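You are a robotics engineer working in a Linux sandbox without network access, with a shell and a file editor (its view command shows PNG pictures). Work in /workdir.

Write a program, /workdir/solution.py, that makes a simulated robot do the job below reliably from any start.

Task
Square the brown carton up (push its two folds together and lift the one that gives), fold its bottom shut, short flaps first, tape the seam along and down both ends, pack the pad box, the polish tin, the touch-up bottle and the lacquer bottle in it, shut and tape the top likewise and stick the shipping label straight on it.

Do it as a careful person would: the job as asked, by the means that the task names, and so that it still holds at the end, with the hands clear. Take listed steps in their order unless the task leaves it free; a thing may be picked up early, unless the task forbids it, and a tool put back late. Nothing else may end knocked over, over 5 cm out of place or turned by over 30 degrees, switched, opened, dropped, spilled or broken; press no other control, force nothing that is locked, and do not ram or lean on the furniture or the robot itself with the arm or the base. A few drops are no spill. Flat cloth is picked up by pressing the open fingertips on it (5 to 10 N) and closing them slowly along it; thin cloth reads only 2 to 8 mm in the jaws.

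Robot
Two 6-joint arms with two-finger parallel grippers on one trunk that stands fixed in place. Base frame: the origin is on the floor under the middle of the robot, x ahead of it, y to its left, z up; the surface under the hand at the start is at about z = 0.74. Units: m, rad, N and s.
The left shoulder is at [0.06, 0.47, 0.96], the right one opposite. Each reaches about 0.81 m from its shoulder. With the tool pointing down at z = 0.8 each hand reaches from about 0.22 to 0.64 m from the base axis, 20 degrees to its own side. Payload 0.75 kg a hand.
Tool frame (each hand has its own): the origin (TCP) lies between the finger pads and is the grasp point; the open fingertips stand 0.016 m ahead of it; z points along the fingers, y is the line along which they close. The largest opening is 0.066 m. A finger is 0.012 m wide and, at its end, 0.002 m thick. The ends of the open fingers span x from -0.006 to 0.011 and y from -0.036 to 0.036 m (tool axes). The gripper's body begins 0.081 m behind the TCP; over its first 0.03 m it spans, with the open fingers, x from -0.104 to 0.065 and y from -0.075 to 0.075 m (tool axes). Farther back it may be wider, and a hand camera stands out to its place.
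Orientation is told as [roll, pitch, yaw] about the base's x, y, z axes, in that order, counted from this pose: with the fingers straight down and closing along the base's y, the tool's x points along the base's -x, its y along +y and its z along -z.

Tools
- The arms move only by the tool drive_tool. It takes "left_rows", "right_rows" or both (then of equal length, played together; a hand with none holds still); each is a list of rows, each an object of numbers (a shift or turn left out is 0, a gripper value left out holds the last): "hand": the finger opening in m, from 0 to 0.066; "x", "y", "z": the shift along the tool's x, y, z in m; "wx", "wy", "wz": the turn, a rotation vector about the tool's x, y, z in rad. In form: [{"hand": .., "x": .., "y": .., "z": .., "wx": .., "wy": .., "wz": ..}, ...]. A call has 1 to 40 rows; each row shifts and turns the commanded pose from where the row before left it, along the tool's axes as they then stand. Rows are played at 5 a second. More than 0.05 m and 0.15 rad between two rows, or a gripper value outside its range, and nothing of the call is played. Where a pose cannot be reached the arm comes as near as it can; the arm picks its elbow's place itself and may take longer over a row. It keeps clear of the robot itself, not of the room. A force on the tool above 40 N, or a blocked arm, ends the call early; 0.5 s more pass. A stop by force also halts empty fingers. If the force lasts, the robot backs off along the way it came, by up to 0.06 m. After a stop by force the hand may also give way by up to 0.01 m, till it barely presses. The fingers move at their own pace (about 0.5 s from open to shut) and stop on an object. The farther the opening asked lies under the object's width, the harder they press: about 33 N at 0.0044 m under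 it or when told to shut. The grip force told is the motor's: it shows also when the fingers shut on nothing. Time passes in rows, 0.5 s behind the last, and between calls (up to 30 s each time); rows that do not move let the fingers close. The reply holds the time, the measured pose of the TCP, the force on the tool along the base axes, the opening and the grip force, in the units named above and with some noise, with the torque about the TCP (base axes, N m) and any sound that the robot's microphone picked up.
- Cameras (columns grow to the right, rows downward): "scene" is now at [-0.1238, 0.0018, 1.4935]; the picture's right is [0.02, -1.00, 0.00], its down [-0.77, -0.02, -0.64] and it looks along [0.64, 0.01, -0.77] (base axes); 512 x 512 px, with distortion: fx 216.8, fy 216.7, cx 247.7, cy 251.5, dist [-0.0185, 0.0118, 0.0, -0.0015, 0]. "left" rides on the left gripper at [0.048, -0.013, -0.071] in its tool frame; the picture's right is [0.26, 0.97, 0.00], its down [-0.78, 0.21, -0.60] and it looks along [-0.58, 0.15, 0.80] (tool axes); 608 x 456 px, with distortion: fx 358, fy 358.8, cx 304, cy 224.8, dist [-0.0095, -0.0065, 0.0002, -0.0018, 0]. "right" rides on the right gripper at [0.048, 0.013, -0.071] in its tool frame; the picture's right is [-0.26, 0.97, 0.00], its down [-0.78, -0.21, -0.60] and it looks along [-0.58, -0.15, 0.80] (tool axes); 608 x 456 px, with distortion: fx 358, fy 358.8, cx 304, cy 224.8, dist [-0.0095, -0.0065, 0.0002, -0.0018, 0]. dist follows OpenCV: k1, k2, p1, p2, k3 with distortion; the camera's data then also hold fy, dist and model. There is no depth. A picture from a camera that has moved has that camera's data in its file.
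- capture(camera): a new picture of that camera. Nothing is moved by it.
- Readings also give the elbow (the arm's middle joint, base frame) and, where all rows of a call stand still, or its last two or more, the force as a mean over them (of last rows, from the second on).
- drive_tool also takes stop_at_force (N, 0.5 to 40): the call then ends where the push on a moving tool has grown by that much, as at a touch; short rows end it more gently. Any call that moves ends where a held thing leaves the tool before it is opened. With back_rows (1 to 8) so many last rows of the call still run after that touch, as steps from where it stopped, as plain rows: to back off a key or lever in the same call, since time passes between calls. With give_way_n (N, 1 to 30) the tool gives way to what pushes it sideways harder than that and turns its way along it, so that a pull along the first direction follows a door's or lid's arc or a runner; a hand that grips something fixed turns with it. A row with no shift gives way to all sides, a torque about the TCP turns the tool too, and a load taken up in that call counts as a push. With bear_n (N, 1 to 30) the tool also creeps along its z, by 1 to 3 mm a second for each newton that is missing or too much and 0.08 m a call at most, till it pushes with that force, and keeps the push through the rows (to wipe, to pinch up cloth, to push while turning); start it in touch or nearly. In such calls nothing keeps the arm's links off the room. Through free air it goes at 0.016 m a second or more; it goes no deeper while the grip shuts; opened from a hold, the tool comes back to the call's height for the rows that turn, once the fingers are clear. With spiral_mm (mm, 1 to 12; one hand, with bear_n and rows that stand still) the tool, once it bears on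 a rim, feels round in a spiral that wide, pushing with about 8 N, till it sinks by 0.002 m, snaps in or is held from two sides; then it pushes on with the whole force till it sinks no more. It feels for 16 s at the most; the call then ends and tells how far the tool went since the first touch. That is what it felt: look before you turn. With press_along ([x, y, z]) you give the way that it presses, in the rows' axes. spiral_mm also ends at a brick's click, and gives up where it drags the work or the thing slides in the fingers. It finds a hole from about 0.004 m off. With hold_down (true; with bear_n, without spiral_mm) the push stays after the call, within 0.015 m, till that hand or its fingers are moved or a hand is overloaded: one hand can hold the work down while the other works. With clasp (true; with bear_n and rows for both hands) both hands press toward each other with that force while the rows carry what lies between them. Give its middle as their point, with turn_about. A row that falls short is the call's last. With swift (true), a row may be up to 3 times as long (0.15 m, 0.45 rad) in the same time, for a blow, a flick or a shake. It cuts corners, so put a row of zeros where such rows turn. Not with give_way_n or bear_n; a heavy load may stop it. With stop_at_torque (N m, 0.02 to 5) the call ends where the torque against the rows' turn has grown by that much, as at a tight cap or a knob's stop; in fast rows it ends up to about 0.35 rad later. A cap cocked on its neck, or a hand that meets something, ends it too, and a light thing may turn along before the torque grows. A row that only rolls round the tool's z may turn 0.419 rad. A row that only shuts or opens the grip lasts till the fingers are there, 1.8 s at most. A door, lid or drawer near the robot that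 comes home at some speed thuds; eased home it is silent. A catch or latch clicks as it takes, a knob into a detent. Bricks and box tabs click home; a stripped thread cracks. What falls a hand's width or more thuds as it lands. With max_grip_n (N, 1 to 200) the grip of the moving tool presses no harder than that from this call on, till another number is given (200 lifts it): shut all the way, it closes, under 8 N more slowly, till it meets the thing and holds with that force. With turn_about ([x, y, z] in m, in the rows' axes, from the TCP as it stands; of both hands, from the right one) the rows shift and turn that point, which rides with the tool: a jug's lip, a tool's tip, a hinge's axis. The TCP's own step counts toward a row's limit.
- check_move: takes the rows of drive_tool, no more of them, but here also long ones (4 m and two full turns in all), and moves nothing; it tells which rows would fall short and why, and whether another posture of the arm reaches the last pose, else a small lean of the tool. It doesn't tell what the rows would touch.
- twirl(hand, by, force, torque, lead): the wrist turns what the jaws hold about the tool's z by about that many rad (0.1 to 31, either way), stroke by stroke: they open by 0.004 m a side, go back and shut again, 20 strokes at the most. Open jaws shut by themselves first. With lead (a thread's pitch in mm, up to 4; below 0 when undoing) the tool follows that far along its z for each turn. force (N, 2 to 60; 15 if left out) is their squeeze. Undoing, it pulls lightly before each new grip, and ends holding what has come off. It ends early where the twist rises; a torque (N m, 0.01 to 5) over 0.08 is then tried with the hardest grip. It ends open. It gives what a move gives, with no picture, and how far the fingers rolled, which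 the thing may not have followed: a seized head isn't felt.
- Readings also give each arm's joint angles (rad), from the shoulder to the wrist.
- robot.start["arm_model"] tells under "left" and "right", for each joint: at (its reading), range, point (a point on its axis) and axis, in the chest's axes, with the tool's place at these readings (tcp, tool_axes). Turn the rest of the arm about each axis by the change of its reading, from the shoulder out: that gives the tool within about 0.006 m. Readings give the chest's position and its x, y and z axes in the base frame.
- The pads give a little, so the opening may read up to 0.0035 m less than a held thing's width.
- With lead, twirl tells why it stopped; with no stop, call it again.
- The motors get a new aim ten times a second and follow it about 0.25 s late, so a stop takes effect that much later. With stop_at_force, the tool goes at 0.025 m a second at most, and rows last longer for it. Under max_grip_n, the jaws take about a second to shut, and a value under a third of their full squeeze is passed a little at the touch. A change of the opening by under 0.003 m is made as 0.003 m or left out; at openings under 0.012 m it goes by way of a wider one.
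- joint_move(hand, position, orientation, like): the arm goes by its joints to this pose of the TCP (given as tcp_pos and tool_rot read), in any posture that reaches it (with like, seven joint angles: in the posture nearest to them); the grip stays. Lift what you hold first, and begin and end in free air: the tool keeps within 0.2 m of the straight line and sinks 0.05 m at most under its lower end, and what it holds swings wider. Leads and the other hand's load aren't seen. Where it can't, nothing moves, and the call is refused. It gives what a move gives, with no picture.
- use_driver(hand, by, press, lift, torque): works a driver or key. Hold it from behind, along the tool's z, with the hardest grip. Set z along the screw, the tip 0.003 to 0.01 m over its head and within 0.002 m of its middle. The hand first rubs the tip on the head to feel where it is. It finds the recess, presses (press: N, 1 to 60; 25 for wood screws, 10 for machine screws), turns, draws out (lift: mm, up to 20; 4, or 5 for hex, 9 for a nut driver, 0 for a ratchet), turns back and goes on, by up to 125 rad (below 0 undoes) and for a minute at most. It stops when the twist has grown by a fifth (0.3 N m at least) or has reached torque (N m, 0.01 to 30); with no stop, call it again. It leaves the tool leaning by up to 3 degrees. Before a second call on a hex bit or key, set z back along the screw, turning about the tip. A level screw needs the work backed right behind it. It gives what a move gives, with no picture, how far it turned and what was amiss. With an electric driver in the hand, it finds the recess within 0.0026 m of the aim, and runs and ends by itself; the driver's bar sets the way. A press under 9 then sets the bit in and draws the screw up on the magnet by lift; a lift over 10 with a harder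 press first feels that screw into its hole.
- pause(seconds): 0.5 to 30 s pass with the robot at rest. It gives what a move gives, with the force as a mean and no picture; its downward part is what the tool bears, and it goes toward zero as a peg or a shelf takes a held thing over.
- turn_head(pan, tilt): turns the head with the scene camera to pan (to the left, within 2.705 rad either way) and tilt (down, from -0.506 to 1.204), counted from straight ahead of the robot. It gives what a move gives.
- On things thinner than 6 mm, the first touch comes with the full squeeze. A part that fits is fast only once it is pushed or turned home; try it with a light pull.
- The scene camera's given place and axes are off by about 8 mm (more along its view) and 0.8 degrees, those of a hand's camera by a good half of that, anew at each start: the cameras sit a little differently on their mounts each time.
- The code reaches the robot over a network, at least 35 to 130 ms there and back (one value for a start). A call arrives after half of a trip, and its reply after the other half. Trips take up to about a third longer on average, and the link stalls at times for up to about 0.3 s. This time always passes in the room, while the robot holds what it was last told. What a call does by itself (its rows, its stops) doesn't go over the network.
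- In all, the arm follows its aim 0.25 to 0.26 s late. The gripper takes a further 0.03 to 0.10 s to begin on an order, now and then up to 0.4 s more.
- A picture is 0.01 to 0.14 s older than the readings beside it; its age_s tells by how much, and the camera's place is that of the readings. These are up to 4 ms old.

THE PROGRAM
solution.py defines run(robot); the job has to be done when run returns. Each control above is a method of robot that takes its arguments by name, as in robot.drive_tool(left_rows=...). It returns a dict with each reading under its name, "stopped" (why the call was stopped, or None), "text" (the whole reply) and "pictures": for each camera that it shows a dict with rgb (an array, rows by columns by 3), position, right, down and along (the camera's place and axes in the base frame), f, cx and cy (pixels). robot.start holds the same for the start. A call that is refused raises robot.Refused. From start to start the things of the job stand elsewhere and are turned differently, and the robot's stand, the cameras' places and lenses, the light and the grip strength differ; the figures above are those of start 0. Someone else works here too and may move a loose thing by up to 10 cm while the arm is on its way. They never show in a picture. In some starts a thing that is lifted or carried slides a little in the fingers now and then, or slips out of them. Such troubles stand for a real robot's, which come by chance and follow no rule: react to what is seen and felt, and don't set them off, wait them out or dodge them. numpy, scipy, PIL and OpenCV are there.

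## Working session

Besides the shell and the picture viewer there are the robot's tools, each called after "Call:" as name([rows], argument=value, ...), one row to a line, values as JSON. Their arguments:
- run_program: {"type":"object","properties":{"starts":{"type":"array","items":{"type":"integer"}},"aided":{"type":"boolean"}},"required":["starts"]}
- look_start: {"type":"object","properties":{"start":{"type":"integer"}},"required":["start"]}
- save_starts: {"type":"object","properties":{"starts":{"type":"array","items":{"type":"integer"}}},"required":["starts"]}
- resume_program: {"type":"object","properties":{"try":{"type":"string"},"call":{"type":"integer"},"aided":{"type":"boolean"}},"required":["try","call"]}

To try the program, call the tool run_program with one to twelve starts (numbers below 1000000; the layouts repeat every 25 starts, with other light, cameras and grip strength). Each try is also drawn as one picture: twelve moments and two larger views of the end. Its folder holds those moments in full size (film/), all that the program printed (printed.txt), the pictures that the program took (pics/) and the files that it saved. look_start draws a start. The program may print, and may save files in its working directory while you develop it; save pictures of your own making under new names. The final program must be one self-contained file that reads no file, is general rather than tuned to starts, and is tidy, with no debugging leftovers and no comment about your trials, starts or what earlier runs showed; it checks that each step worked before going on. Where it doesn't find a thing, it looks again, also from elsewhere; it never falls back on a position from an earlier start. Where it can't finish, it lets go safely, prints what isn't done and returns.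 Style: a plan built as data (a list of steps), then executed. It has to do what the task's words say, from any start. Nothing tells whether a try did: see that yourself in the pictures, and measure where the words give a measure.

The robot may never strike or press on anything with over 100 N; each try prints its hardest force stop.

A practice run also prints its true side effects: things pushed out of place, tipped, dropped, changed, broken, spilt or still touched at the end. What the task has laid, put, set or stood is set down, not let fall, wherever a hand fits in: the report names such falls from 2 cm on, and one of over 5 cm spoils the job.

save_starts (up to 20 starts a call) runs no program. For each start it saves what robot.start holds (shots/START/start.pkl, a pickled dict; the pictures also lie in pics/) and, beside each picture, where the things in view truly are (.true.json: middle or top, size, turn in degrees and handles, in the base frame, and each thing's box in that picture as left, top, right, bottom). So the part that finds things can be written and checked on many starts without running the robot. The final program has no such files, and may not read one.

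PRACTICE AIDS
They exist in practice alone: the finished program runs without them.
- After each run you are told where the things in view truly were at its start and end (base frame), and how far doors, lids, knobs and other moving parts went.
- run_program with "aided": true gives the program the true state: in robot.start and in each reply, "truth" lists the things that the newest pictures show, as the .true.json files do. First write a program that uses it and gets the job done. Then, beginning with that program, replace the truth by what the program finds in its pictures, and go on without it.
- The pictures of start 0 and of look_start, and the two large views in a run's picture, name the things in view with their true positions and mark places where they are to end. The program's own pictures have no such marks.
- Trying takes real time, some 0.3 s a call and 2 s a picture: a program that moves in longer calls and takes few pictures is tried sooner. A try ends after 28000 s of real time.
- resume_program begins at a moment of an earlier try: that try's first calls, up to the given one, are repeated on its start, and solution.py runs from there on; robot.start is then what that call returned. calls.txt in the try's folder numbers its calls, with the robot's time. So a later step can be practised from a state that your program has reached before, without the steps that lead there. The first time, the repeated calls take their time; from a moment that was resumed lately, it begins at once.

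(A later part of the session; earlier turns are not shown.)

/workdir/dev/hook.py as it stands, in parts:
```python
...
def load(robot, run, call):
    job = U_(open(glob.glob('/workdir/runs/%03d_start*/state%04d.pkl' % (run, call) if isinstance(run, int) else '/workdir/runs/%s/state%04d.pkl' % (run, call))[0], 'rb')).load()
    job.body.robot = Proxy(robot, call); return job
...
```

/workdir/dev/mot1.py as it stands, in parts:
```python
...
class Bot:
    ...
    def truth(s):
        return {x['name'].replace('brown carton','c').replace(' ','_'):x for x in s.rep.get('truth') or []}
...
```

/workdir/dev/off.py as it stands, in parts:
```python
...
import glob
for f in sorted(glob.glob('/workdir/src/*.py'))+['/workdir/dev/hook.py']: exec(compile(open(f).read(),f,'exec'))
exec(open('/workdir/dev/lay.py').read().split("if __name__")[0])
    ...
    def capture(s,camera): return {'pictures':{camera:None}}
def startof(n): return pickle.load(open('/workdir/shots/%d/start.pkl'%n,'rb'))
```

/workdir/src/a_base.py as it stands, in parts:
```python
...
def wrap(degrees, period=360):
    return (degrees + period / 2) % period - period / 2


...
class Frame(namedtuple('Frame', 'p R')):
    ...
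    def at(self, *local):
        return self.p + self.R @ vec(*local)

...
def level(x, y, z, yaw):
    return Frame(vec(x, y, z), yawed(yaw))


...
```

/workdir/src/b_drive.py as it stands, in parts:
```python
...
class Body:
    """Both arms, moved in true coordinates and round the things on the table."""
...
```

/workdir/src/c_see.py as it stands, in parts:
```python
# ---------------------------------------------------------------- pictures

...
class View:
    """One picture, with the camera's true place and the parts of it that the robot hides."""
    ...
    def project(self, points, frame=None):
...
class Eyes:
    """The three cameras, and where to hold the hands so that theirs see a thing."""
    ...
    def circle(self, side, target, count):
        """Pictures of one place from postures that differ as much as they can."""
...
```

Call:
run_program(starts=[0,3,7,12,18,21], aided=true)

```text
start 0: the program ran to its end; ended at 169 s after 88 calls; force stops 0; side effects: none; picture: runs/069_start0/film.png
truly, at the start (base frame, m): brown carton middle [0.296, 0.103, 0.742], turned -79.0 degrees; pad box middle [0.515, -0.037, 0.754], turned 75.0 degrees; brown carton inside top [0.252, 0.095, 0.813], turned -79.0 degrees; polish tin middle [0.538, -0.177, 0.753], turned 131.0 degrees; touch-up bottle middle [0.37, -0.224, 0.777], turned 67.0 degrees; lacquer bottle middle [0.519, 0.082, 0.777], turned 141.0 degrees; shipping label middle [0.554, 0.186, 0.815], turned -81.0 degrees; brown carton back wall middle [0.322, -0.035, 0.751], turned to 178.0 degrees (shut 90.0, open 0.0); brown carton back bottom flap middle [0.237, -0.051, 0.751], turned to 0.0 degrees (shut 90.0, open 0.0); brown carton back top flap middle [0.406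, -0.018, 0.751], turned to 0.0 degrees (shut 90.0, open 0.0); brown carton left wall middle [0.29, 0.133, 0.748], turned to 2.0 degrees (shut 90.0, open 0.0); brown carton left bottom flap middle [0.209, 0.117, 0.748], turned to 0.0 degrees (shut 90.0, open 0.0); brown carton front top flap middle [0.38, 0.119, 0.742], turned to 0.0 degrees (shut 90.0, open 0.0); brown carton left top flap middle [0.371, 0.148, 0.748], turned to 0.0 degrees (shut 90.0, open 0.0); label feeder middle [0.592, 0.192, 0.777], turned -81.0 degrees
truly, at the end (base frame, m): pad box middle [0.515, -0.037, 0.754], turned 75.0 degrees; brown carton inside top [0.252, 0.095, 0.813], turned -79.0 degrees; polish tin middle [0.538, -0.177, 0.753], turned 131.0 degrees; touch-up bottle middle [0.37, -0.224, 0.777], turned 67.0 degrees; lacquer bottle middle [0.519, 0.082, 0.777], turned 141.0 degrees; shipping label middle [0.554, 0.186, 0.815], turned -81.0 degrees; red tape gun middle [0.474, 0.363, 0.769], turned 9.0 degrees; brown carton left top flap middle [0.371, 0.148, 0.748], turned to 0.0 degrees (shut 90.0, open 0.0); brown carton left wall middle [0.29, 0.133, 0.748], turned to 2.0 degrees (shut 90.0, open 0.0); brown carton left bottom flap middle [0.209, 0.117, 0.748], turned to 0.0 degrees (shut 90.0, open 0.0); brown carton front top flap middle [0.38, 0.119, 0.742], turned to 0.0 degrees (shut 90.0, open 0.0)
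truly, parts that move: brown carton back wall turns from 90 (shut) to 0 (open) degrees: 178 at the start, 178 to 178 on the way, 178 at the end; brown carton back bottom flap turns from 90 (shut) to 0 (open) degrees: 0 at the start, 0 to 0 on the way, 0 at the end; brown carton back top flap turns from 90 (shut) to 0 (open) degrees: 0 at the start, 0 to 0 on the way, 0 at the end; brown carton left wall turns from 90 (shut) to 0 (open) degrees: 2 at the start, 2 to 2 on the way, 2 at the end; brown carton left bottom flap turns from 90 (shut) to 0 (open) degrees: 0 at the start, 0 to 0 on the way, 0 at the end; brown carton front top flap turns from 90 (shut) to 0 (open) degrees: 0 at the start, 0 to 0 on the way, 0 at the end; brown carton left top flap turns from 90 (shut) to 0 (open) degrees: 0 at the start, 0 to 0 on the way, 0 at the end; brown carton front bottom flap turns from 90 (shut) to 0 (open) degrees: 0 at the start, 0 to 0 on the way, 0 at the end
cpu 3.384547037

start 3: the program ran to its end; ended at 154 s after 87 calls; force stops 0; side effects: none; picture: runs/069_start3/film.png
truly, at the start (base frame, m): brown carton middle [0.418, 0.171, 0.742], turned -76.0 degrees; pad box middle [0.621, 0.196, 0.754], turned -136.0 degrees; brown carton inside top [0.374, 0.161, 0.813], turned -76.0 degrees; polish tin middle [0.641, -0.115, 0.753], turned -149.0 degrees; touch-up bottle middle [0.629, 0.121, 0.777], turned 172.0 degrees; lacquer bottle middle [0.724, 0.237, 0.777], turned 172.0 degrees; shipping label middle [0.603, 0.339, 0.815], turned -78.0 degrees; brown carton back bottom flap middle [0.367, 0.015, 0.751], turned to 0.0 degrees (shut 90.0, open 0.0); brown carton back wall middle [0.451, 0.035, 0.751], turned to 178.0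 degrees (shut 90.0, open 0.0); brown carton front bottom flap middle [0.334, 0.151, 0.742], turned to 0.0 degrees (shut 90.0, open 0.0); brown carton back top flap middle [0.535, 0.056, 0.751], turned to 0.0 degrees (shut 90.0, open 0.0); brown carton left bottom flap middle [0.331, 0.181, 0.748], turned to 0.0 degrees (shut 90.0, open 0.0); brown carton left wall middle [0.411, 0.201, 0.748], turned to 2.0 degrees (shut 90.0, open 0.0); red tape gun middle [0.432, 0.528, 0.769], turned -3.0 degrees; brown carton left top flap middle [0.491, 0.22, 0.748], turned to 0.0 degrees (shut 90.0, open 0.0); brown carton front top flap middle [0.502, 0.192, 0.742], turned to 0.0 degrees (shut 90.0, open 0.0)
truly, at the end (base frame, m): pad box middle [0.621, 0.196, 0.754], turned -136.0 degrees; brown carton inside top [0.374, 0.161, 0.813], turned -76.0 degrees; polish tin middle [0.641, -0.115, 0.753], turned -149.0 degrees; touch-up bottle middle [0.629, 0.121, 0.777], turned 172.0 degrees; lacquer bottle middle [0.724, 0.237, 0.777], turned 172.0 degrees; shipping label middle [0.603, 0.339, 0.815], turned -78.0 degrees; red tape gun middle [0.432, 0.528, 0.769], turned -3.0 degrees; brown carton left bottom flap middle [0.331, 0.181, 0.748], turned to 0.0 degrees (shut 90.0, open 0.0); brown carton left wall middle [0.411, 0.201, 0.748], turned to 2.0 degrees (shut 90.0, open 0.0); brown carton left top flap middle [0.491, 0.22, 0.748], turned to 0.0 degrees (shut 90.0, open 0.0); brown carton front bottom flap middle [0.334, 0.151, 0.742], turned to 0.0 degrees (shut 90.0, open 0.0); brown carton front top flap middle [0.502, 0.192, 0.742], turned to 0.0 degrees (shut 90.0, open 0.0)
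truly, parts that move: brown carton back bottom flap turns from 90 (shut) to 0 (open) degrees: 0 at the start, 0 to 0 on the way, 0 at the end; brown carton back wall turns from 90 (shut) to 0 (open) degrees: 178 at the start, 178 to 178 on the way, 178 at the end; brown carton front bottom flap turns from 90 (shut) to 0 (open) degrees: 0 at the start, 0 to 0 on the way, 0 at the end; brown carton back top flap turns from 90 (shut) to 0 (open) degrees: 0 at the start, 0 to 0 on the way, 0 at the end; brown carton left bottom flap turns from 90 (shut) to 0 (open) degrees: 0 at the start, 0 to 0 on the way, 0 at the end; brown carton left wall turns from 90 (shut) to 0 (open) degrees: 2 at the start, 2 to 2 on the way, 2 at the end; brown carton left top flap turns from 90 (shut) to 0 (open) degrees: 0 at the start, 0 to 0 on the way, 0 at the end; brown carton front top flap turns from 90 (shut) to 0 (open) degrees: 0 at the start, 0 to 0 on the way, 0 at the end
cpu 2.62166685

start 7: the program crashed; ended at 6 s after 5 calls; force stops 0; side effects: none; picture: runs/069_start7/film.png
truly, at the start (base frame, m): pad box middle [0.614, -0.124, 0.754], turned 127.0 degrees; brown carton inside top [0.23, 0.119, 0.813], turned -59.0 degrees; polish tin middle [0.425, -0.23, 0.753], turned 91.0 degrees; touch-up bottle middle [0.42, -0.125, 0.777], turned 38.0 degrees; lacquer bottle middle [0.625, 0.095, 0.777], turned -42.0 degrees; shipping label middle [0.523, 0.243, 0.815], turned -67.0 degrees; brown carton left top flap middle [0.324, 0.21, 0.748], turned to 0.0 degrees (shut 90.0, open 0.0); brown carton front top flap middle [0.343, 0.186, 0.742], turned to 0.0 degrees (shut 90.0, open 0.0); brown carton back wall middle [0.34, 0.022, 0.751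], turned to 178.0 degrees (shut 90.0, open 0.0); brown carton back bottom flap middle [0.266, -0.022, 0.751], turned to 0.0 degrees (shut 90.0, open 0.0); brown carton left wall middle [0.253, 0.168, 0.748], turned to 2.0 degrees (shut 90.0, open 0.0); brown carton back top flap middle [0.414, 0.066, 0.751], turned to 0.0 degrees (shut 90.0, open 0.0); label feeder middle [0.558, 0.258, 0.777], turned -67.0 degrees; brown carton left bottom flap middle [0.183, 0.126, 0.748], turned to 0.0 degrees (shut 90.0, open 0.0); red tape gun middle [0.408, 0.432, 0.769], turned 6.0 degrees; carton leaflet middle [0.775, 0.068, 0.873], turned -91.0 degrees
truly, at the end (base frame, m): pad box middle [0.614, -0.124, 0.754], turned 127.0 degrees; brown carton inside top [0.23, 0.119, 0.813], turned -59.0 degrees; polish tin middle [0.425, -0.23, 0.753], turned 91.0 degrees; touch-up bottle middle [0.42, -0.125, 0.777], turned 38.0 degrees; lacquer bottle middle [0.625, 0.095, 0.777], turned -42.0 degrees; shipping label middle [0.523, 0.243, 0.815], turned -67.0 degrees; red tape gun middle [0.408, 0.432, 0.769], turned 6.0 degrees; brown carton left top flap middle [0.324, 0.21, 0.748], turned to 0.0 degrees (shut 90.0, open 0.0); brown carton front top flap middle [0.343, 0.186, 0.742], turned to 0.0 degrees (shut 90.0, open 0.0); brown carton left wall middle [0.253, 0.168, 0.748], turned to 2.0 degrees (shut 90.0, open 0.0); label feeder middle [0.558, 0.258, 0.777], turned -67.0 degrees; brown carton left bottom flap middle [0.183, 0.126, 0.748], turned to 0.0 degrees (shut 90.0, open 0.0)
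truly, parts that move: brown carton left top flap turns from 90 (shut) to 0 (open) degrees: 0 at the start, 0 to 0 on the way, 0 at the end; brown carton front top flap turns from 90 (shut) to 0 (open) degrees: 0 at the start, 0 to 0 on the way, 0 at the end; brown carton back wall turns from 90 (shut) to 0 (open) degrees: 178 at the start, 178 to 178 on the way, 178 at the end; brown carton back bottom flap turns from 90 (shut) to 0 (open) degrees: 0 at the start, 0 to 0 on the way, 0 at the end; brown carton left wall turns from 90 (shut) to 0 (open) degrees: 2 at the start, 2 to 2 on the way, 2 at the end; brown carton back top flap turns from 90 (shut) to 0 (open) degrees: 0 at the start, 0 to 0 on the way, 0 at the end; brown carton left bottom flap turns from 90 (shut) to 0 (open) degrees: 0 at the start, 0 to 0 on the way, 0 at the end
Traceback (most recent call last):
  File "solution.py", line 1322, in run
    c = t['c']; mid = level(*c['centre'], c['yaw']).at(.07, 0, 0)
        ~^^^^^
KeyError: 'c'

start 12: the program crashed; ended at 6 s after 5 calls; force stops 0; side effects: none; picture: runs/069_start12/film.png
truly, at the start (base frame, m): pad box middle [0.559, -0.085, 0.754], turned 87.0 degrees; brown carton inside top [0.286, 0.036, 0.813], turned -86.0 degrees; polish tin middle [0.44, -0.283, 0.753], turned 48.0 degrees; touch-up bottle middle [0.603, -0.197, 0.777], turned -90.0 degrees; lacquer bottle middle [0.538, -0.289, 0.777], turned -31.0 degrees; shipping label middle [0.618, 0.186, 0.815], turned -90.0 degrees; brown carton left wall middle [0.329, 0.068, 0.748], turned to 2.0 degrees (shut 90.0, open 0.0); brown carton left top flap middle [0.411, 0.074, 0.748], turned to 0.0 degrees (shut 90.0, open 0.0); brown carton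 left bottom flap middle [0.247, 0.063, 0.748], turned to 0.0 degrees (shut 90.0, open 0.0); brown carton front top flap middle [0.417, 0.044, 0.742], turned to 0.0 degrees (shut 90.0, open 0.0); brown carton front bottom flap middle [0.245, 0.033, 0.742], turned to 0.0 degrees (shut 90.0, open 0.0); brown carton back wall middle [0.34, -0.101, 0.751], turned to 178.0 degrees (shut 90.0, open 0.0); red tape gun middle [0.424, 0.304, 0.769], turned 4.0 degrees; brown carton back top flap middle [0.426, -0.096, 0.751], turned to 0.0 degrees (shut 90.0, open 0.0); brown carton back bottom flap middle [0.253, -0.107, 0.751], turned to 0.0 degrees (shut 90.0, open 0.0); label feeder middle [0.656, 0.186, 0.777], turned -90.0 degrees
truly, at the end (base frame, m): pad box middle [0.559, -0.085, 0.754], turned 87.0 degrees; brown carton inside top [0.286, 0.036, 0.813], turned -86.0 degrees; polish tin middle [0.44, -0.283, 0.753], turned 48.0 degrees; touch-up bottle middle [0.603, -0.197, 0.777], turned -90.0 degrees; lacquer bottle middle [0.538, -0.289, 0.777], turned -31.0 degrees; shipping label middle [0.618, 0.186, 0.815], turned -90.0 degrees; red tape gun middle [0.424, 0.304, 0.769], turned 4.0 degrees; brown carton right wall middle [0.341, -0.132, 0.744], turned to 2.0 degrees (shut 90.0, open 0.0); brown carton back bottom flap middle [0.253, -0.107, 0.751], turned to 0.0 degrees (shut 90.0, open 0.0); brown carton back wall middle [0.34, -0.101, 0.751], turned to 178.0 degrees (shut 90.0, open 0.0); brown carton right top flap middle [0.424, -0.126, 0.744], turned to -0.0 degrees (shut 90.0, open 0.0)
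truly, parts that move: brown carton left wall turns from 90 (shut) to 0 (open) degrees: 2 at the start, 2 to 2 on the way, 2 at the end; brown carton left top flap turns from 90 (shut) to 0 (open) degrees: 0 at the start, 0 to 0 on the way, 0 at the end; brown carton left bottom flap turns from 90 (shut) to 0 (open) degrees: 0 at the start, 0 to 0 on the way, 0 at the end; brown carton front top flap turns from 90 (shut) to 0 (open) degrees: 0 at the start, 0 to 0 on the way, 0 at the end; brown carton front bottom flap turns from 90 (shut) to 0 (open) degrees: 0 at the start, 0 to 0 on the way, 0 at the end; brown carton back wall turns from 90 (shut) to 0 (open) degrees: 178 at the start, 178 to 178 on the way, 178 at the end; brown carton back top flap turns from 90 (shut) to 0 (open) degrees: 0 at the start, 0 to 0 on the way, 0 at the end; brown carton back bottom flap turns from 90 (shut) to 0 (open) degrees: 0 at the start, 0 to 0 on the way, 0 at the end
Traceback (most recent call last):
  File "solution.py", line 1322, in run
    c = t['c']; mid = level(*c['centre'], c['yaw']).at(.07, 0, 0)
        ~^^^^^
KeyError: 'c'

start 18: the program crashed; ended at 6 s after 5 calls; force stops 0; side effects: none; picture: runs/069_start18/film.png
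truly, at the start (base frame, m): pad box middle [0.356, -0.309, 0.754], turned -85.0 degrees; brown carton inside top [0.258, 0.024, 0.813], turned -77.0 degrees; polish tin middle [0.537, -0.149, 0.753], turned 80.0 degrees; touch-up bottle middle [0.459, -0.228, 0.777], turned 57.0 degrees; lacquer bottle middle [0.53, -0.315, 0.777], turned 167.0 degrees; shipping label middle [0.514, 0.107, 0.815], turned -50.0 degrees; brown carton left top flap middle [0.375, 0.083, 0.748], turned to 0.0 degrees (shut 90.0, open 0.0); brown carton left wall middle [0.295, 0.064, 0.748], turned to 2.0 degrees (shut 90.0, open 0.0); brown carton front top flap middle [0.386, 0.054, 0.742], turned to 0.0 degrees (shut 90.0, open 0.0); brown carton left bottom flap middle [0.214, 0.045, 0.748], turned to 0.0 degrees (shut 90.0, open 0.0); brown carton back top flap middle [0.417, -0.082, 0.751], turned to 0.0 degrees (shut 90.0, open 0.0); brown carton back wall middle [0.333, -0.102, 0.751], turned to 178.0 degrees (shut 90.0, open 0.0); label feeder middle [0.543, 0.131, 0.777], turned -50.0 degrees; brown carton right top flap middle [0.421, -0.112, 0.744], turned to -0.0 degrees (shut 90.0, open 0.0); brown carton back bottom flap middle [0.249, -0.121, 0.751], turned to 0.0 degrees (shut 90.0, open 0.0); red tape gun middle [0.456, 0.33, 0.769], turned 7.0 degrees
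truly, at the end (base frame, m): pad box middle [0.356, -0.309, 0.754], turned -85.0 degrees; brown carton inside top [0.258, 0.024, 0.813], turned -77.0 degrees; polish tin middle [0.537, -0.149, 0.753], turned 80.0 degrees; touch-up bottle middle [0.459, -0.228, 0.777], turned 57.0 degrees; lacquer bottle middle [0.53, -0.315, 0.777], turned 167.0 degrees; shipping label middle [0.514, 0.107, 0.815], turned -50.0 degrees; red tape gun middle [0.456, 0.33, 0.769], turned 7.0 degrees; brown carton right wall middle [0.34, -0.131, 0.744], turned to 2.0 degrees (shut 90.0, open 0.0); brown carton back bottom flap middle [0.249, -0.121, 0.751], turned to 0.0 degrees (shut 90.0, open 0.0); brown carton back wall middle [0.333, -0.102, 0.751], turned to 178.0 degrees (shut 90.0, open 0.0)
truly, parts that move: brown carton left top flap turns from 90 (shut) to 0 (open) degrees: 0 at the start, 0 to 0 on the way, 0 at the end; brown carton left wall turns from 90 (shut) to 0 (open) degrees: 2 at the start, 2 to 2 on the way, 2 at the end; brown carton front top flap turns from 90 (shut) to 0 (open) degrees: 0 at the start, 0 to 0 on the way, 0 at the end; brown carton left bottom flap turns from 90 (shut) to 0 (open) degrees: 0 at the start, 0 to 0 on the way, 0 at the end; brown carton back top flap turns from 90 (shut) to 0 (open) degrees: 0 at the start, 0 to 0 on the way, 0 at the end; brown carton back wall turns from 90 (shut) to 0 (open) degrees: 178 at the start, 178 to 178 on the way, 178 at the end; brown carton right top flap turns from 90 (shut) to 0 (open) degrees: -0 at the start, -0 to -0 on the way, -0 at the end; brown carton back bottom flap turns from 90 (shut) to 0 (open) degrees: 0 at the start, 0 to 0 on the way, 0 at the end
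Traceback (most recent call last):
  File "solution.py", line 1322, in run
    c = t['c']; mid = level(*c['centre'], c['yaw']).at(.07, 0, 0)
        ~^^^^^
KeyError: 'c'

start 21: the program crashed; ended at 6 s after 5 calls; force stops 0; side effects: none; picture: runs/069_start21/film.png
truly, at the start (base frame, m): pad box middle [0.331, -0.162, 0.754], turned 88.0 degrees; brown carton inside top [0.286, 0.135, 0.813], turned -61.0 degrees; polish tin middle [0.447, -0.301, 0.753], turned 80.0 degrees; touch-up bottle middle [0.513, -0.299, 0.777], turned 173.0 degrees; lacquer bottle middle [0.594, 0.05, 0.777], turned 121.0 degrees; shipping label middle [0.572, 0.223, 0.815], turned -82.0 degrees; brown carton right bottom flap middle [0.335, -0.032, 0.744], turned to -0.0 degrees (shut 90.0, open 0.0); brown carton left wall middle [0.31, 0.183, 0.748], turned to 2.0 degrees (shut 90.0, open 0.0); brown carton back bottom flap middle [0.317, -0.007, 0.751], turned to 0.0 degrees (shut 90.0, open 0.0); brown carton left bottom flap middle [0.238, 0.144, 0.748], turned to 0.0 degrees (shut 90.0, open 0.0); brown carton left top flap middle [0.383, 0.223, 0.748], turned to 0.0 degrees (shut 90.0, open 0.0); brown carton front bottom flap middle [0.249, 0.115, 0.742], turned to 0.0 degrees (shut 90.0, open 0.0); brown carton right wall middle [0.407, 0.008, 0.744], turned to 2.0 degrees (shut 90.0, open 0.0); brown carton front top flap middle [0.401, 0.198, 0.742], turned to 0.0 degrees (shut 90.0, open 0.0); brown carton back wall middle [0.392, 0.034, 0.751], turned to 178.0 degrees (shut 90.0, open 0.0); brown carton back top flap middle [0.468, 0.076, 0.751], turned to 0.0 degrees (shut 90.0, open 0.0)
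truly, at the end (base frame, m): pad box middle [0.331, -0.162, 0.754], turned 88.0 degrees; brown carton inside top [0.286, 0.135, 0.813], turned -61.0 degrees; polish tin middle [0.447, -0.301, 0.753], turned 80.0 degrees; touch-up bottle middle [0.513, -0.299, 0.777], turned 173.0 degrees; lacquer bottle middle [0.594, 0.05, 0.777], turned 121.0 degrees; shipping label middle [0.572, 0.223, 0.815], turned -82.0 degrees; red tape gun middle [0.412, 0.388, 0.769], turned 5.0 degrees; brown carton left top flap middle [0.383, 0.223, 0.748], turned to 0.0 degrees (shut 90.0, open 0.0); brown carton left wall middle [0.31, 0.183, 0.748], turned to 2.0 degrees (shut 90.0, open 0.0); brown carton front top flap middle [0.401, 0.198, 0.742], turned to 0.0 degrees (shut 90.0, open 0.0); brown carton left bottom flap middle [0.238, 0.144, 0.748], turned to 0.0 degrees (shut 90.0, open 0.0); brown carton front bottom flap middle [0.249, 0.115, 0.742], turned to 0.0 degrees (shut 90.0, open 0.0)
truly, parts that move: brown carton right bottom flap turns from 90 (shut) to 0 (open) degrees: -0 at the start, -0 to -0 on the way, -0 at the end; brown carton left wall turns from 90 (shut) to 0 (open) degrees: 2 at the start, 2 to 2 on the way, 2 at the end; brown carton back bottom flap turns from 90 (shut) to 0 (open) degrees: 0 at the start, 0 to 0 on the way, 0 at the end; brown carton left bottom flap turns from 90 (shut) to 0 (open) degrees: 0 at the start, 0 to 0 on the way, 0 at the end; brown carton left top flap turns from 90 (shut) to 0 (open) degrees: 0 at the start, 0 to 0 on the way, 0 at the end; brown carton front bottom flap turns from 90 (shut) to 0 (open) degrees: 0 at the start, 0 to 0 on the way, 0 at the end; brown carton right wall turns from 90 (shut) to 0 (open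) degrees: 2 at the start, 2 to 2 on the way, 2 at the end; brown carton front top flap turns from 90 (shut) to 0 (open) degrees: 0 at the start, 0 to 0 on the way, 0 at the end
Traceback (most recent call last):
  File "solution.py", line 1322, in run
    c = t['c']; mid = level(*c['centre'], c['yaw']).at(.07, 0, 0)
        ~^^^^^
KeyError: 'c'
```

```bash
cd /workdir && cat dev/mont.py dev/vis0.py; ls runs/069_start0 | head -50 | tr '\n' ' '; ls runs/069_start0/pics | wc -l; python dev/mont.py 69 0.4 7 $(seq 0 37) 2>&1 | tail -2
```

```text
import sys,pickle,glob,cv2,numpy as np
run=glob.glob('/workdir/runs/%03d_*'%int(sys.argv[1]))[0]
sc=float(sys.argv[2]); cols=int(sys.argv[3])
fs=sorted(glob.glob(run+'/cap*.pkl'))
idx=[int(a) for a in sys.argv[4:]] or range(len(fs))
ims=[]
for i in idx:
    d=pickle.load(open(fs[i],'rb')); im=np.ascontiguousarray(d['pic']['rgb'][:,:,::-1])
    if d['cam']!='scene': im=cv2.rotate(im,cv2.ROTATE_180)
    else: im=cv2.resize(im[130:358,96:400],(608,456),interpolation=cv2.INTER_CUBIC)
    im=cv2.resize(im,None,fx=sc,fy=sc,interpolation=cv2.INTER_AREA if sc<1 else cv2.INTER_CUBIC)
    cv2.putText(im,'%d %s %s'%(i,d['cam'][0],d['tag']),(4,14),0,0.45,(0,255,255),1); ims.append(im)
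while len(ims)%cols: ims.append(ims[0]*0)
cv2.imwrite('/tmp/m.png',np.vstack([np.hstack(ims[i:i+cols]) for i in range(0,len(ims),cols)]))
class Cam:
    def __init__(s,pic):
        s.rgb=pic['rgb']; s.p=A(pic['position'],float); M=np.c_[pic['right'],pic['down'],pic['along']]
        U,_,V=np.linalg.svd(M); s.R=U@V; s.f=A([pic['f'],pic['fy']]); s.c=A([pic['cx'],pic['cy']]); s.dist=A(pic['dist'],float)
        s.K=A([[s.f[0],0,s.c[0]],[0,s.f[1],s.c[1]],[0,0,1]])
    def proj(s,P,p=None,R=None):
        p=s.p if p is None else p; R=s.R if R is None else R
        X=(A(P,float)-p)@R; z=np.maximum(X[...,2],1e-3); x=np.clip(X[...,0]/z,-3,3); y=np.clip(X[...,1]/z,-3,3); r=np.minimum(x*x+y*y,2.5)
        k1,k2,p1,p2,k3=s.dist; g=1+k1*r+k2*r*r
        return np.stack([x*g+2*p1*x*y+p2*(r+2*x*x),y*g+p1*(r+2*y*y)+2*p2*x*y],-1)*s.f+s.c
    def ray(s,uv):
        n=cv2.undistortPoints(A(uv,float).reshape(-1,1,2),s.K,s.dist).reshape(-1,2); return np.c_[n,np.ones(len(n))]@s.R.T
    def onz(s,uv,z):
        d=s.ray(uv); return s.p+d*((z-s.p[2])/d[:,2])[:,None]
def loadall(f):
    o=[];f=open(f,'rb')
    while 1:
        try:o.append(pickle.load(f))
        except EOFError: return o
import glob
def caps(n,st=''): return [pickle.load(open(f,'rb')) for f in sorted(glob.glob(glob.glob('/workdir/runs/%03d_start%s*'%(n,st))[0]+'/cap*.pkl'))]
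np.set_printoptions(suppress=True,linewidth=200)
CAL1={'left':(np.radians([-0.2,-0.1,0.5,0.2,-0.9,-3.2]),np.radians([-0.1,0.2,0.6]),A([-2,-2,8])*1e-3),'right':(np.radians([1.0,0.1,-0.3,-2.9,-0.2,-1.5]),np.radians([-0.5,0.6,0.1]),A([2,-2,-2])*1e-3)}
def calcam(d,CAL=CAL1):
    c=Cam(d['pic']); h=d['cam']
    if h=='scene': return c
    pt,Rt=pose(d['rep'],h); q0=q6(d['rep'],h); q=min([ik(h,pt,Rt),ik(h,pt,Rt,True)],key=lambda q:abs(q-q0).max()); dq,dr,dp=CAL[h]; p,R=fk(h,q+dq)
    c.p=p+R@(Rt.T@(c.p-pt)+dp); c.R=R@Rt.T@c.R@rv2R(dr); c.tcp=(p,R); return c
def rect(c,o,u,v,nu,nv,res,grid=0.01):
    U,V=np.meshgrid(np.arange(nu)*res,np.arange(nv)*res); P=A(o)+U[...,None]*A(u)+V[...,None]*A(v); uv=c.proj(P).astype(np.float32)
    im=cv2.remap(np.ascontiguousarray(c.rgb[:,:,::-1]),uv[...,0],uv[...,1],cv2.INTER_CUBIC); im=(255*(im/255.)**0.7).astype(np.uint8)
    g=round(grid/res)
    for i in range(0,nu,g):
        for j in range(0,nv,g): cv2.circle(im,(i,j),1 if i%(5*g) or j%(5*g) else 2,(0,255,255) if i%(5*g) or j%(5*g) else (255,0,0),-1)
    return im
calls.txt cap000.pkl cap001.pkl cap002.pkl cap003.pkl cap004.pkl cap005.pkl cap006.pkl cap007.pkl cap008.pkl cap009.pkl cap010.pkl cap011.pkl cap012.pkl cap013.pkl cap014.pkl cap015.pkl cap016.pkl cap017.pkl cap018.pkl cap019.pkl cap020.pkl cap021.pkl cap022.pkl cap023.pkl cap024.pkl cap025.pkl cap026.pkl cap027.pkl cap028.pkl cap029.pkl cap030.pkl cap031.pkl cap032.pkl cap033.pkl cap034.pkl cap035.pkl cap036.pkl cap037.pkl film film.png pics printed.txt solution.py 82
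                       ~~^^^
IndexError: list index out of range
```

```bash
cd /workdir && cat > dev/mont.py <<'EOF'
import sys,pickle,glob,cv2,numpy as np
a=sys.argv[1].split(':')
run=glob.glob('/workdir/runs/%03d_start%s'%(int(a[0]),a[1] if len(a)>1 else '*'))[0]
sc=float(sys.argv[2]); cols=int(sys.argv[3])
fs=sorted(glob.glob(run+'/cap*.pkl'))
idx=[int(a) for a in sys.argv[4:]] or range(len(fs))
ims=[]
for i in idx:
    d=pickle.load(open(fs[i],'rb')); im=np.ascontiguousarray(d['pic']['rgb'][:,:,::-1])
    if d['cam']!='scene': im=cv2.rotate(im,cv2.ROTATE_180)
    else: im=cv2.resize(im[130:358,96:400],(608,456),interpolation=cv2.INTER_CUBIC)
    im=cv2.resize(im,None,fx=sc,fy=sc,interpolation=cv2.INTER_AREA if sc<1 else cv2.INTER_CUBIC)
    cv2.putText(im,'%d %s %s'%(i,d['cam'][0],d['tag']),(4,14),0,0.45,(0,255,255),1); ims.append(im)
while len(ims)%cols: ims.append(ims[0]*0)
cv2.imwrite('/tmp/m.png',np.vstack([np.hstack(ims[i:i+cols]) for i in range(0,len(ims),cols)]))
EOF
python dev/mont.py 69:0 0.45 7
```

```text
(no output)
```

View /tmp/m.png

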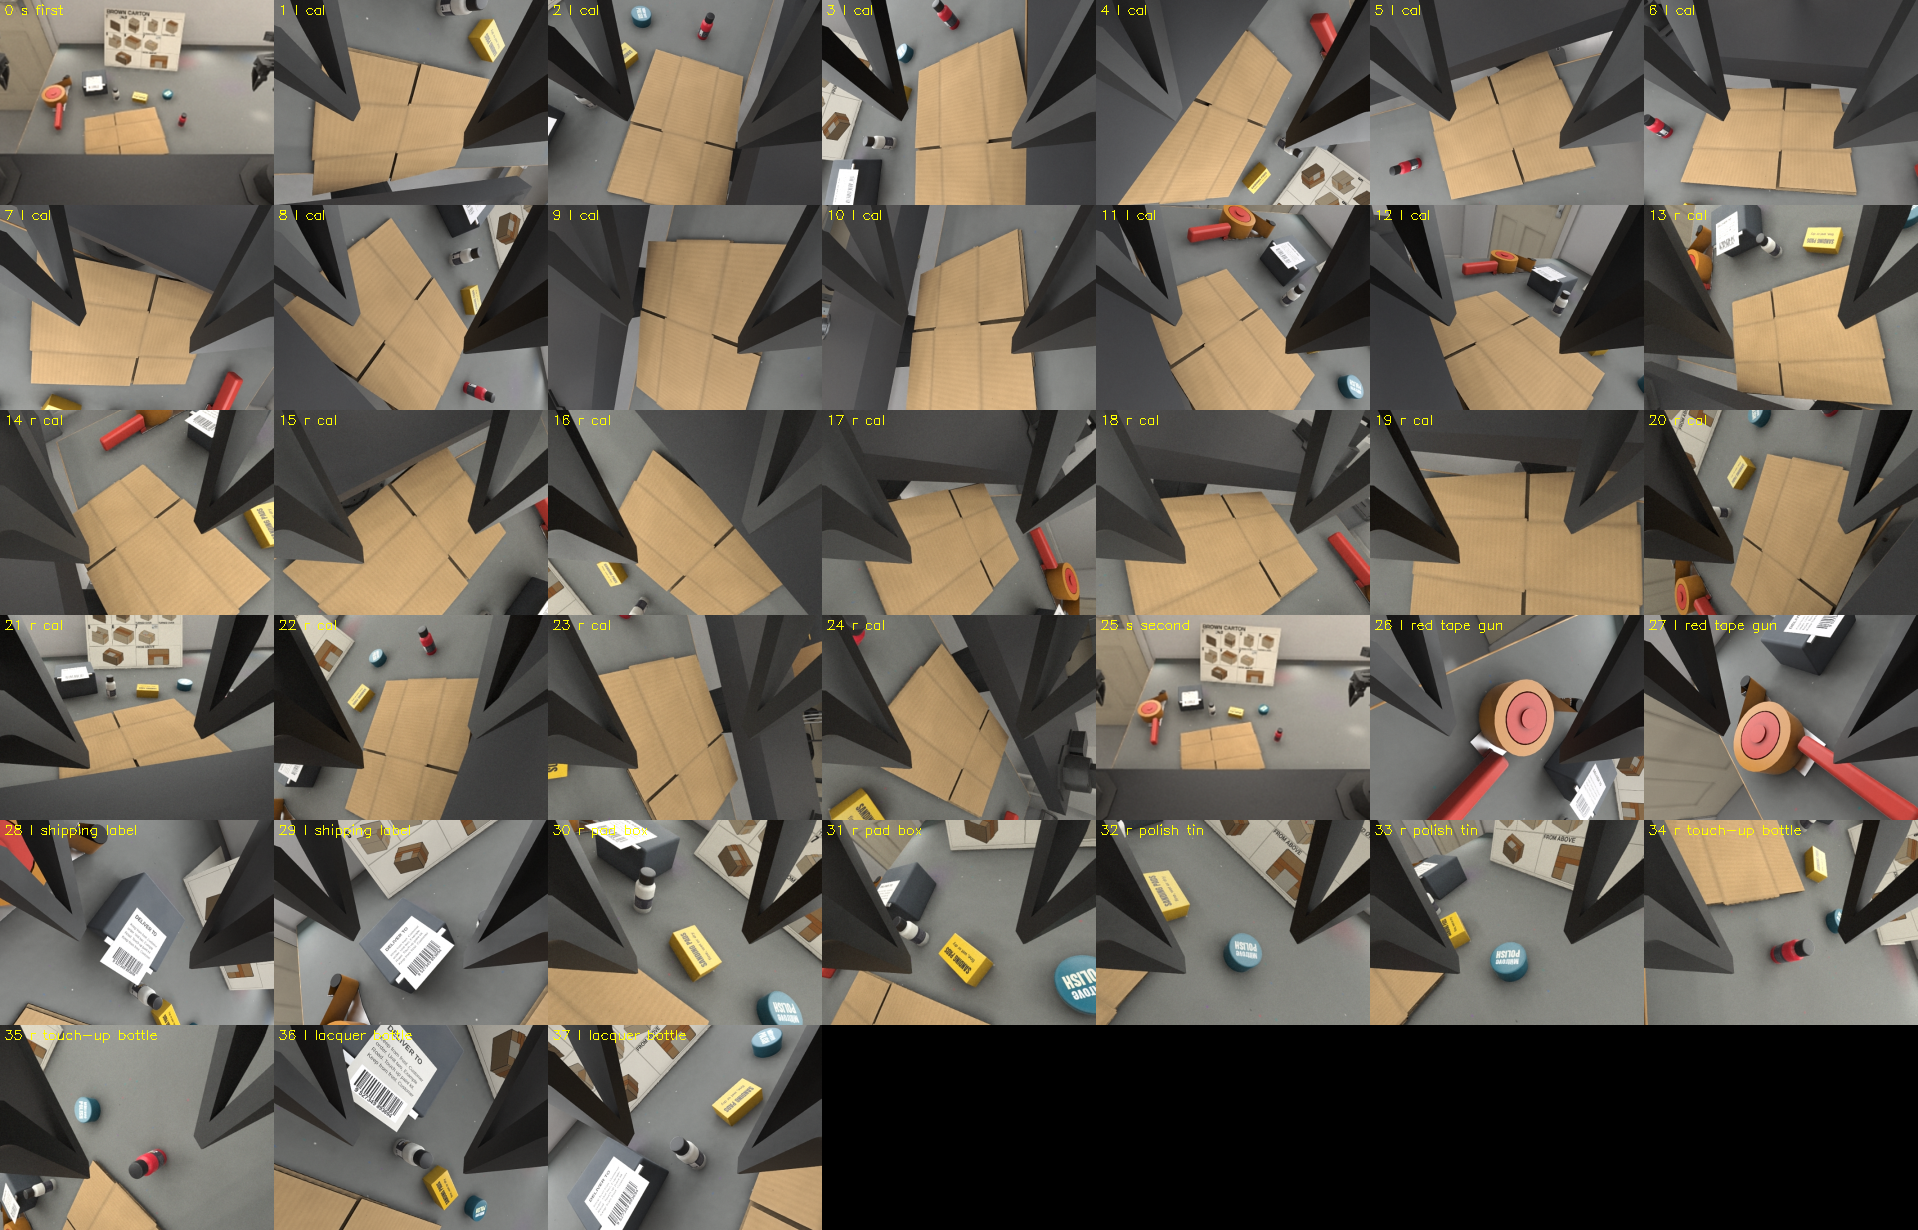

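```bash
cd /workdir && cat > dev/vo.py <<'EOF'
# offline vision harness: exec after src
import glob,pickle,sys,time,os
for f in sorted(glob.glob('/workdir/src/*.py')): exec(compile(open(f).read(),f,'exec'))
np.set_printoptions(suppress=True,linewidth=200,precision=4)
def caps(run,st='*'): return [pickle.load(open(f,'rb')) for f in sorted(glob.glob(glob.glob('/workdir/runs/%03d_start%s'%(run,st))[0]+'/cap*.pkl'))]
def startof(n): return pickle.load(open('/workdir/shots/%d/start.pkl'%n,'rb'))
class R_: pass
def eyes_for(n):
    r=R_(); r.start=startof(n); return Eyes(Body(r))
def view(e,d):
    e.body.reply=d['rep']; v=View(e,d['cam'],d['pic']); v.rgb=d['pic']['rgb']; v.truth={x['name'].replace('brown carton','c').replace(' ','_'):x for x in d.get('truth') or []}; v.tag=d.get('tag'); return v
def shot(n):
    e=eyes_for(n); s=e.body.reply; import json
    t=json.load(open(glob.glob('/workdir/shots/%d/pics/*scene.true.json'%n)[0]))
    return e,view(e,dict(rep=s,cam='scene',pic=s['pictures']['scene'],truth=t if isinstance(t,list) else t['things']))
def zoom(v,p,r=60,size=300,draw=None,img=None):
    u=v.project(np.array([p],float))[0]; k=size/(2*r); M=np.array([[k,0,size/2-k*u[0]],[0,k,size/2-k*u[1]]])
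    im=cv2.warpAffine(np.ascontiguousarray(v.rgb[:,:,::-1]) if img is None else img,M,(size,size),flags=cv2.INTER_CUBIC)
    if im.ndim==2: im=cv2.cvtColor((im*255).clip(0,255).astype(np.uint8),cv2.COLOR_GRAY2BGR)
    for pts,col in draw or []:
        for q in pts: cv2.circle(im,tuple(int(x) for x in np.round((M@np.r_[q,1])*8)),8,col,-1,cv2.LINE_AA,3)
    return im
def sheet(ims,cols):
    ims=list(ims)
    while len(ims)%cols: ims.append(ims[0]*0)
    cv2.imwrite('/tmp/m.png',np.vstack([np.hstack(ims[i:i+cols]) for i in range(0,len(ims),cols)]))
EOF
cat > /tmp/a.py <<'EOF'
exec(open('/workdir/dev/vo.py').read())
ims=[]
for st in (0,3):
    e=eyes_for(st); C=caps(69,st)
    for i in (28,29,30,32,34,35,36,37):
        v=view(e,C[i]); t=v.truth.get(v.tag.replace(' ','_'))
        ims.append(zoom(v,t['centre'],90 if i<32 else 65,230))
for n in range(16):
    e,v=shot(n); t=v.truth.get('lacquer_bottle')
    ims.append(zoom(v,t['centre'],25,230) if t else ims[0]*0)
sheet(ims,8)
EOF
python /tmp/a.py
```

```text
(no output)
```

View /tmp/m.png

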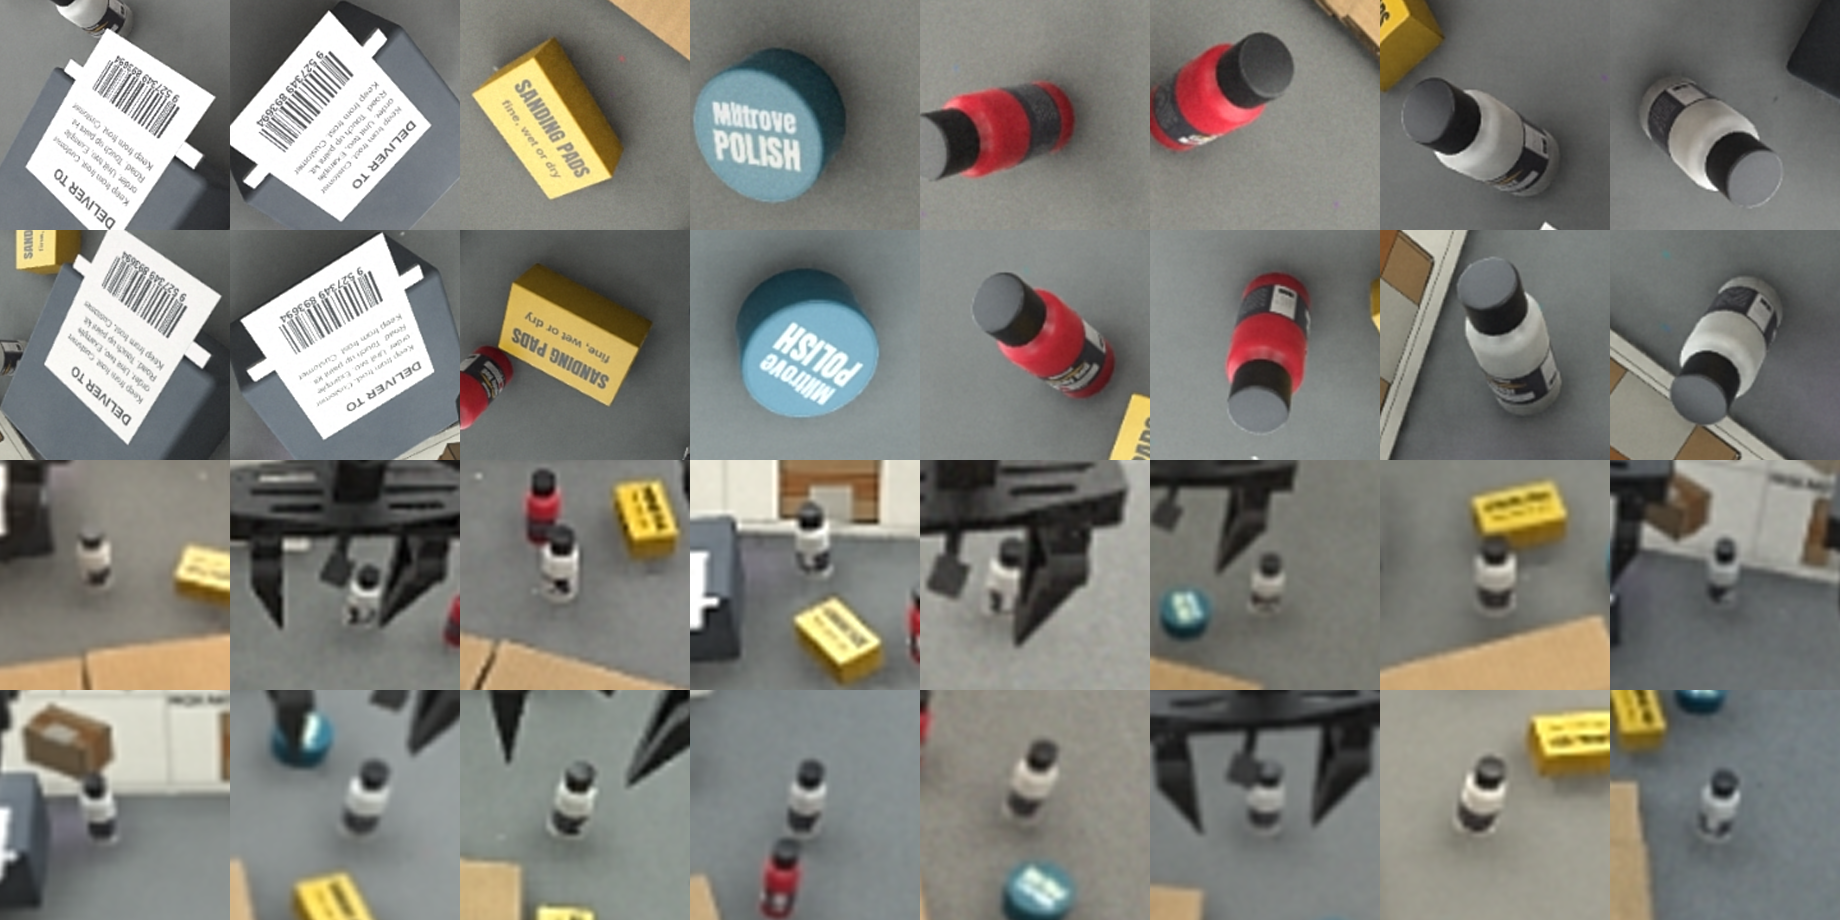

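```bash
cd /workdir && cat > /tmp/a.py <<'EOF'
exec(open('/workdir/dev/vo.py').read())
from collections import defaultdict
S=defaultdict(list)
def probe(v,name,p,r):
    u=v.project(np.array([p]))[0]; x,y=np.round(u).astype(int)
    if not(r<x<v.size[0]-r and r<y<v.size[1]-r) or v.hidden[y,x]: return
    s=v.saturation[y-r:y+r+1,x-r:x+r+1].ravel(); h=v.hue[y-r:y+r+1,x-r:x+r+1].ravel(); val=v.value[y-r:y+r+1,x-r:x+r+1].ravel()
    k=np.argsort(s)[-max(1,len(s)//4):]
    S[name].append((np.median(wrap(h[k]-0,360) if 'tin' not in name else h[k]),np.median(s[k]),np.median(val[k])))
def allp(v,pre,r):
    t=v.truth
    for n in ('pad_box','polish_tin','touch-up_bottle','c_back_wall','carton_leaflet','label_feeder'):
        if n in t: probe(v,pre+n,t[n]['centre'],r if 'leaf' not in n else 1)
    if 'red_tape_gun' in t:
        g=level(*t['red_tape_gun']['centre'],t['red_tape_gun']['yaw'])*level(.1415,-.0505,0,0)
        probe(v,pre+'handle',g.at(-.23,.0316,.01),r); probe(v,pre+'roll',g.at(-.1047,.0597+.046,.02),r//2)
    probe(v,pre+'table',(.5,-.45,.74),r)
for n in range(25): e,v=shot(n); allp(v,'s ',3)
for st in (0,3):
    e=eyes_for(st)
    for d in caps(69,st)[1:]:
        if d['cam']!='scene': allp(view(e,d),'h ',10)
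for k,x in sorted(S.items()): x=np.array(x); print(k.ljust(20),len(x),*[np.round(np.percentile(x[:,i],(5,25,50,75,95)),2 if i==1 else 0) for i in range(3)])
print(v.truth['carton_leaflet'] if 'carton_leaflet' in v.truth else '')
for n in range(25):
    e,v=shot(n); t=v.truth
    if 'carton_leaflet' in t: print(n,t['carton_leaflet']['centre'],t['carton_leaflet']['yaw'],t['carton_leaflet'].get('size'),t['carton_leaflet'].get('tilt'),'label',t.get('shipping_label',{}).get('centre'))
print(t.get('label_feeder'))
EOF
python /tmp/a.py
```

```text
h c_back_wall        49 [32. 32. 33. 33. 34.] [0.36 0.37 0.37 0.38 0.38] [182. 196. 206. 213. 222.]
h carton_leaflet     1 [39. 39. 39. 39. 39.] [0.06 0.06 0.06 0.06 0.06] [200. 200. 200. 200. 200.]
h handle             9 [3. 3. 3. 3. 4.] [0.61 0.64 0.67 0.67 0.68] [146. 164. 172. 208. 218.]
h label_feeder       14 [-144. -120.  -76.  -20.   12.] [0.02 0.02 0.03 0.06 0.11] [ 91. 158. 231. 249. 260.]
h pad_box            29 [40. 41. 44. 45. 53.] [0.35 0.45 0.71 0.73 0.77] [107. 128. 231. 250. 261.]
h polish_tin         22 [194. 195. 196. 197. 202.] [0.23 0.34 0.48 0.51 0.51] [ 57.  60.  69. 130. 215.]
h roll               8 [ 4. 12. 17. 26. 30.] [0.19 0.42 0.61 0.66 0.73] [124. 172. 193. 215. 223.]
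h table              2 [139. 141. 143. 145. 147.] [0.01 0.01 0.01 0.01 0.01] [155. 156. 158. 159. 160.]
h touch-up_bottle    26 [-7. -6. -5. -4. -3.] [0.35 0.69 0.73 0.73 0.74] [ 95. 138. 164. 184. 210.]
s c_back_wall        25 [33. 34. 34. 34. 34.] [0.36 0.37 0.37 0.38 0.39] [165. 180. 195. 203. 214.]
s carton_leaflet     1 [42. 42. 42. 42. 42.] [0.08 0.08 0.08 0.08 0.08] [175. 175. 175. 175. 175.]
s handle             19 [2. 2. 3. 3. 4.] [0.52 0.59 0.61 0.63 0.68] [129. 167. 173. 181. 208.]
s label_feeder       5 [-106.   30.   34.   39.   67.] [0.02 0.02 0.06 0.09 0.1 ] [ 36.  43. 214. 247. 251.]
s pad_box            25 [42. 43. 44. 46. 48.] [0.45 0.65 0.71 0.75 0.78] [106. 118. 141. 187. 236.]
s polish_tin         22 [194. 195. 195. 197. 198.] [0.33 0.39 0.46 0.52 0.56] [ 53.  65.  85. 122. 164.]
s roll               19 [11. 19. 30. 31. 33.] [0.42 0.53 0.57 0.63 0.65] [140. 163. 188. 198. 210.]
s table              24 [-167. -156.    2.  158.  169.] [0.02 0.02 0.03 0.03 0.04] [124. 132. 143. 151. 164.]
s touch-up_bottle    23 [-6. -5. -5. -4. -3.] [0.27 0.45 0.63 0.65 0.69] [116. 129. 137. 150. 169.]

7 [0.775, 0.068, 0.873] -91.0 [0.42, 0.193, 0.265] 0 label [0.523, 0.243, 0.815]
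{'name': 'label feeder', 'centre': [0.574, 0.219, 0.777], 'size': [0.12, 0.118, 0.075], 'yaw': -92.0, 'tilt': 0, 'foot_top_z': [0.74, 0.815], 'box': [144, 236, 180, 270]}
```

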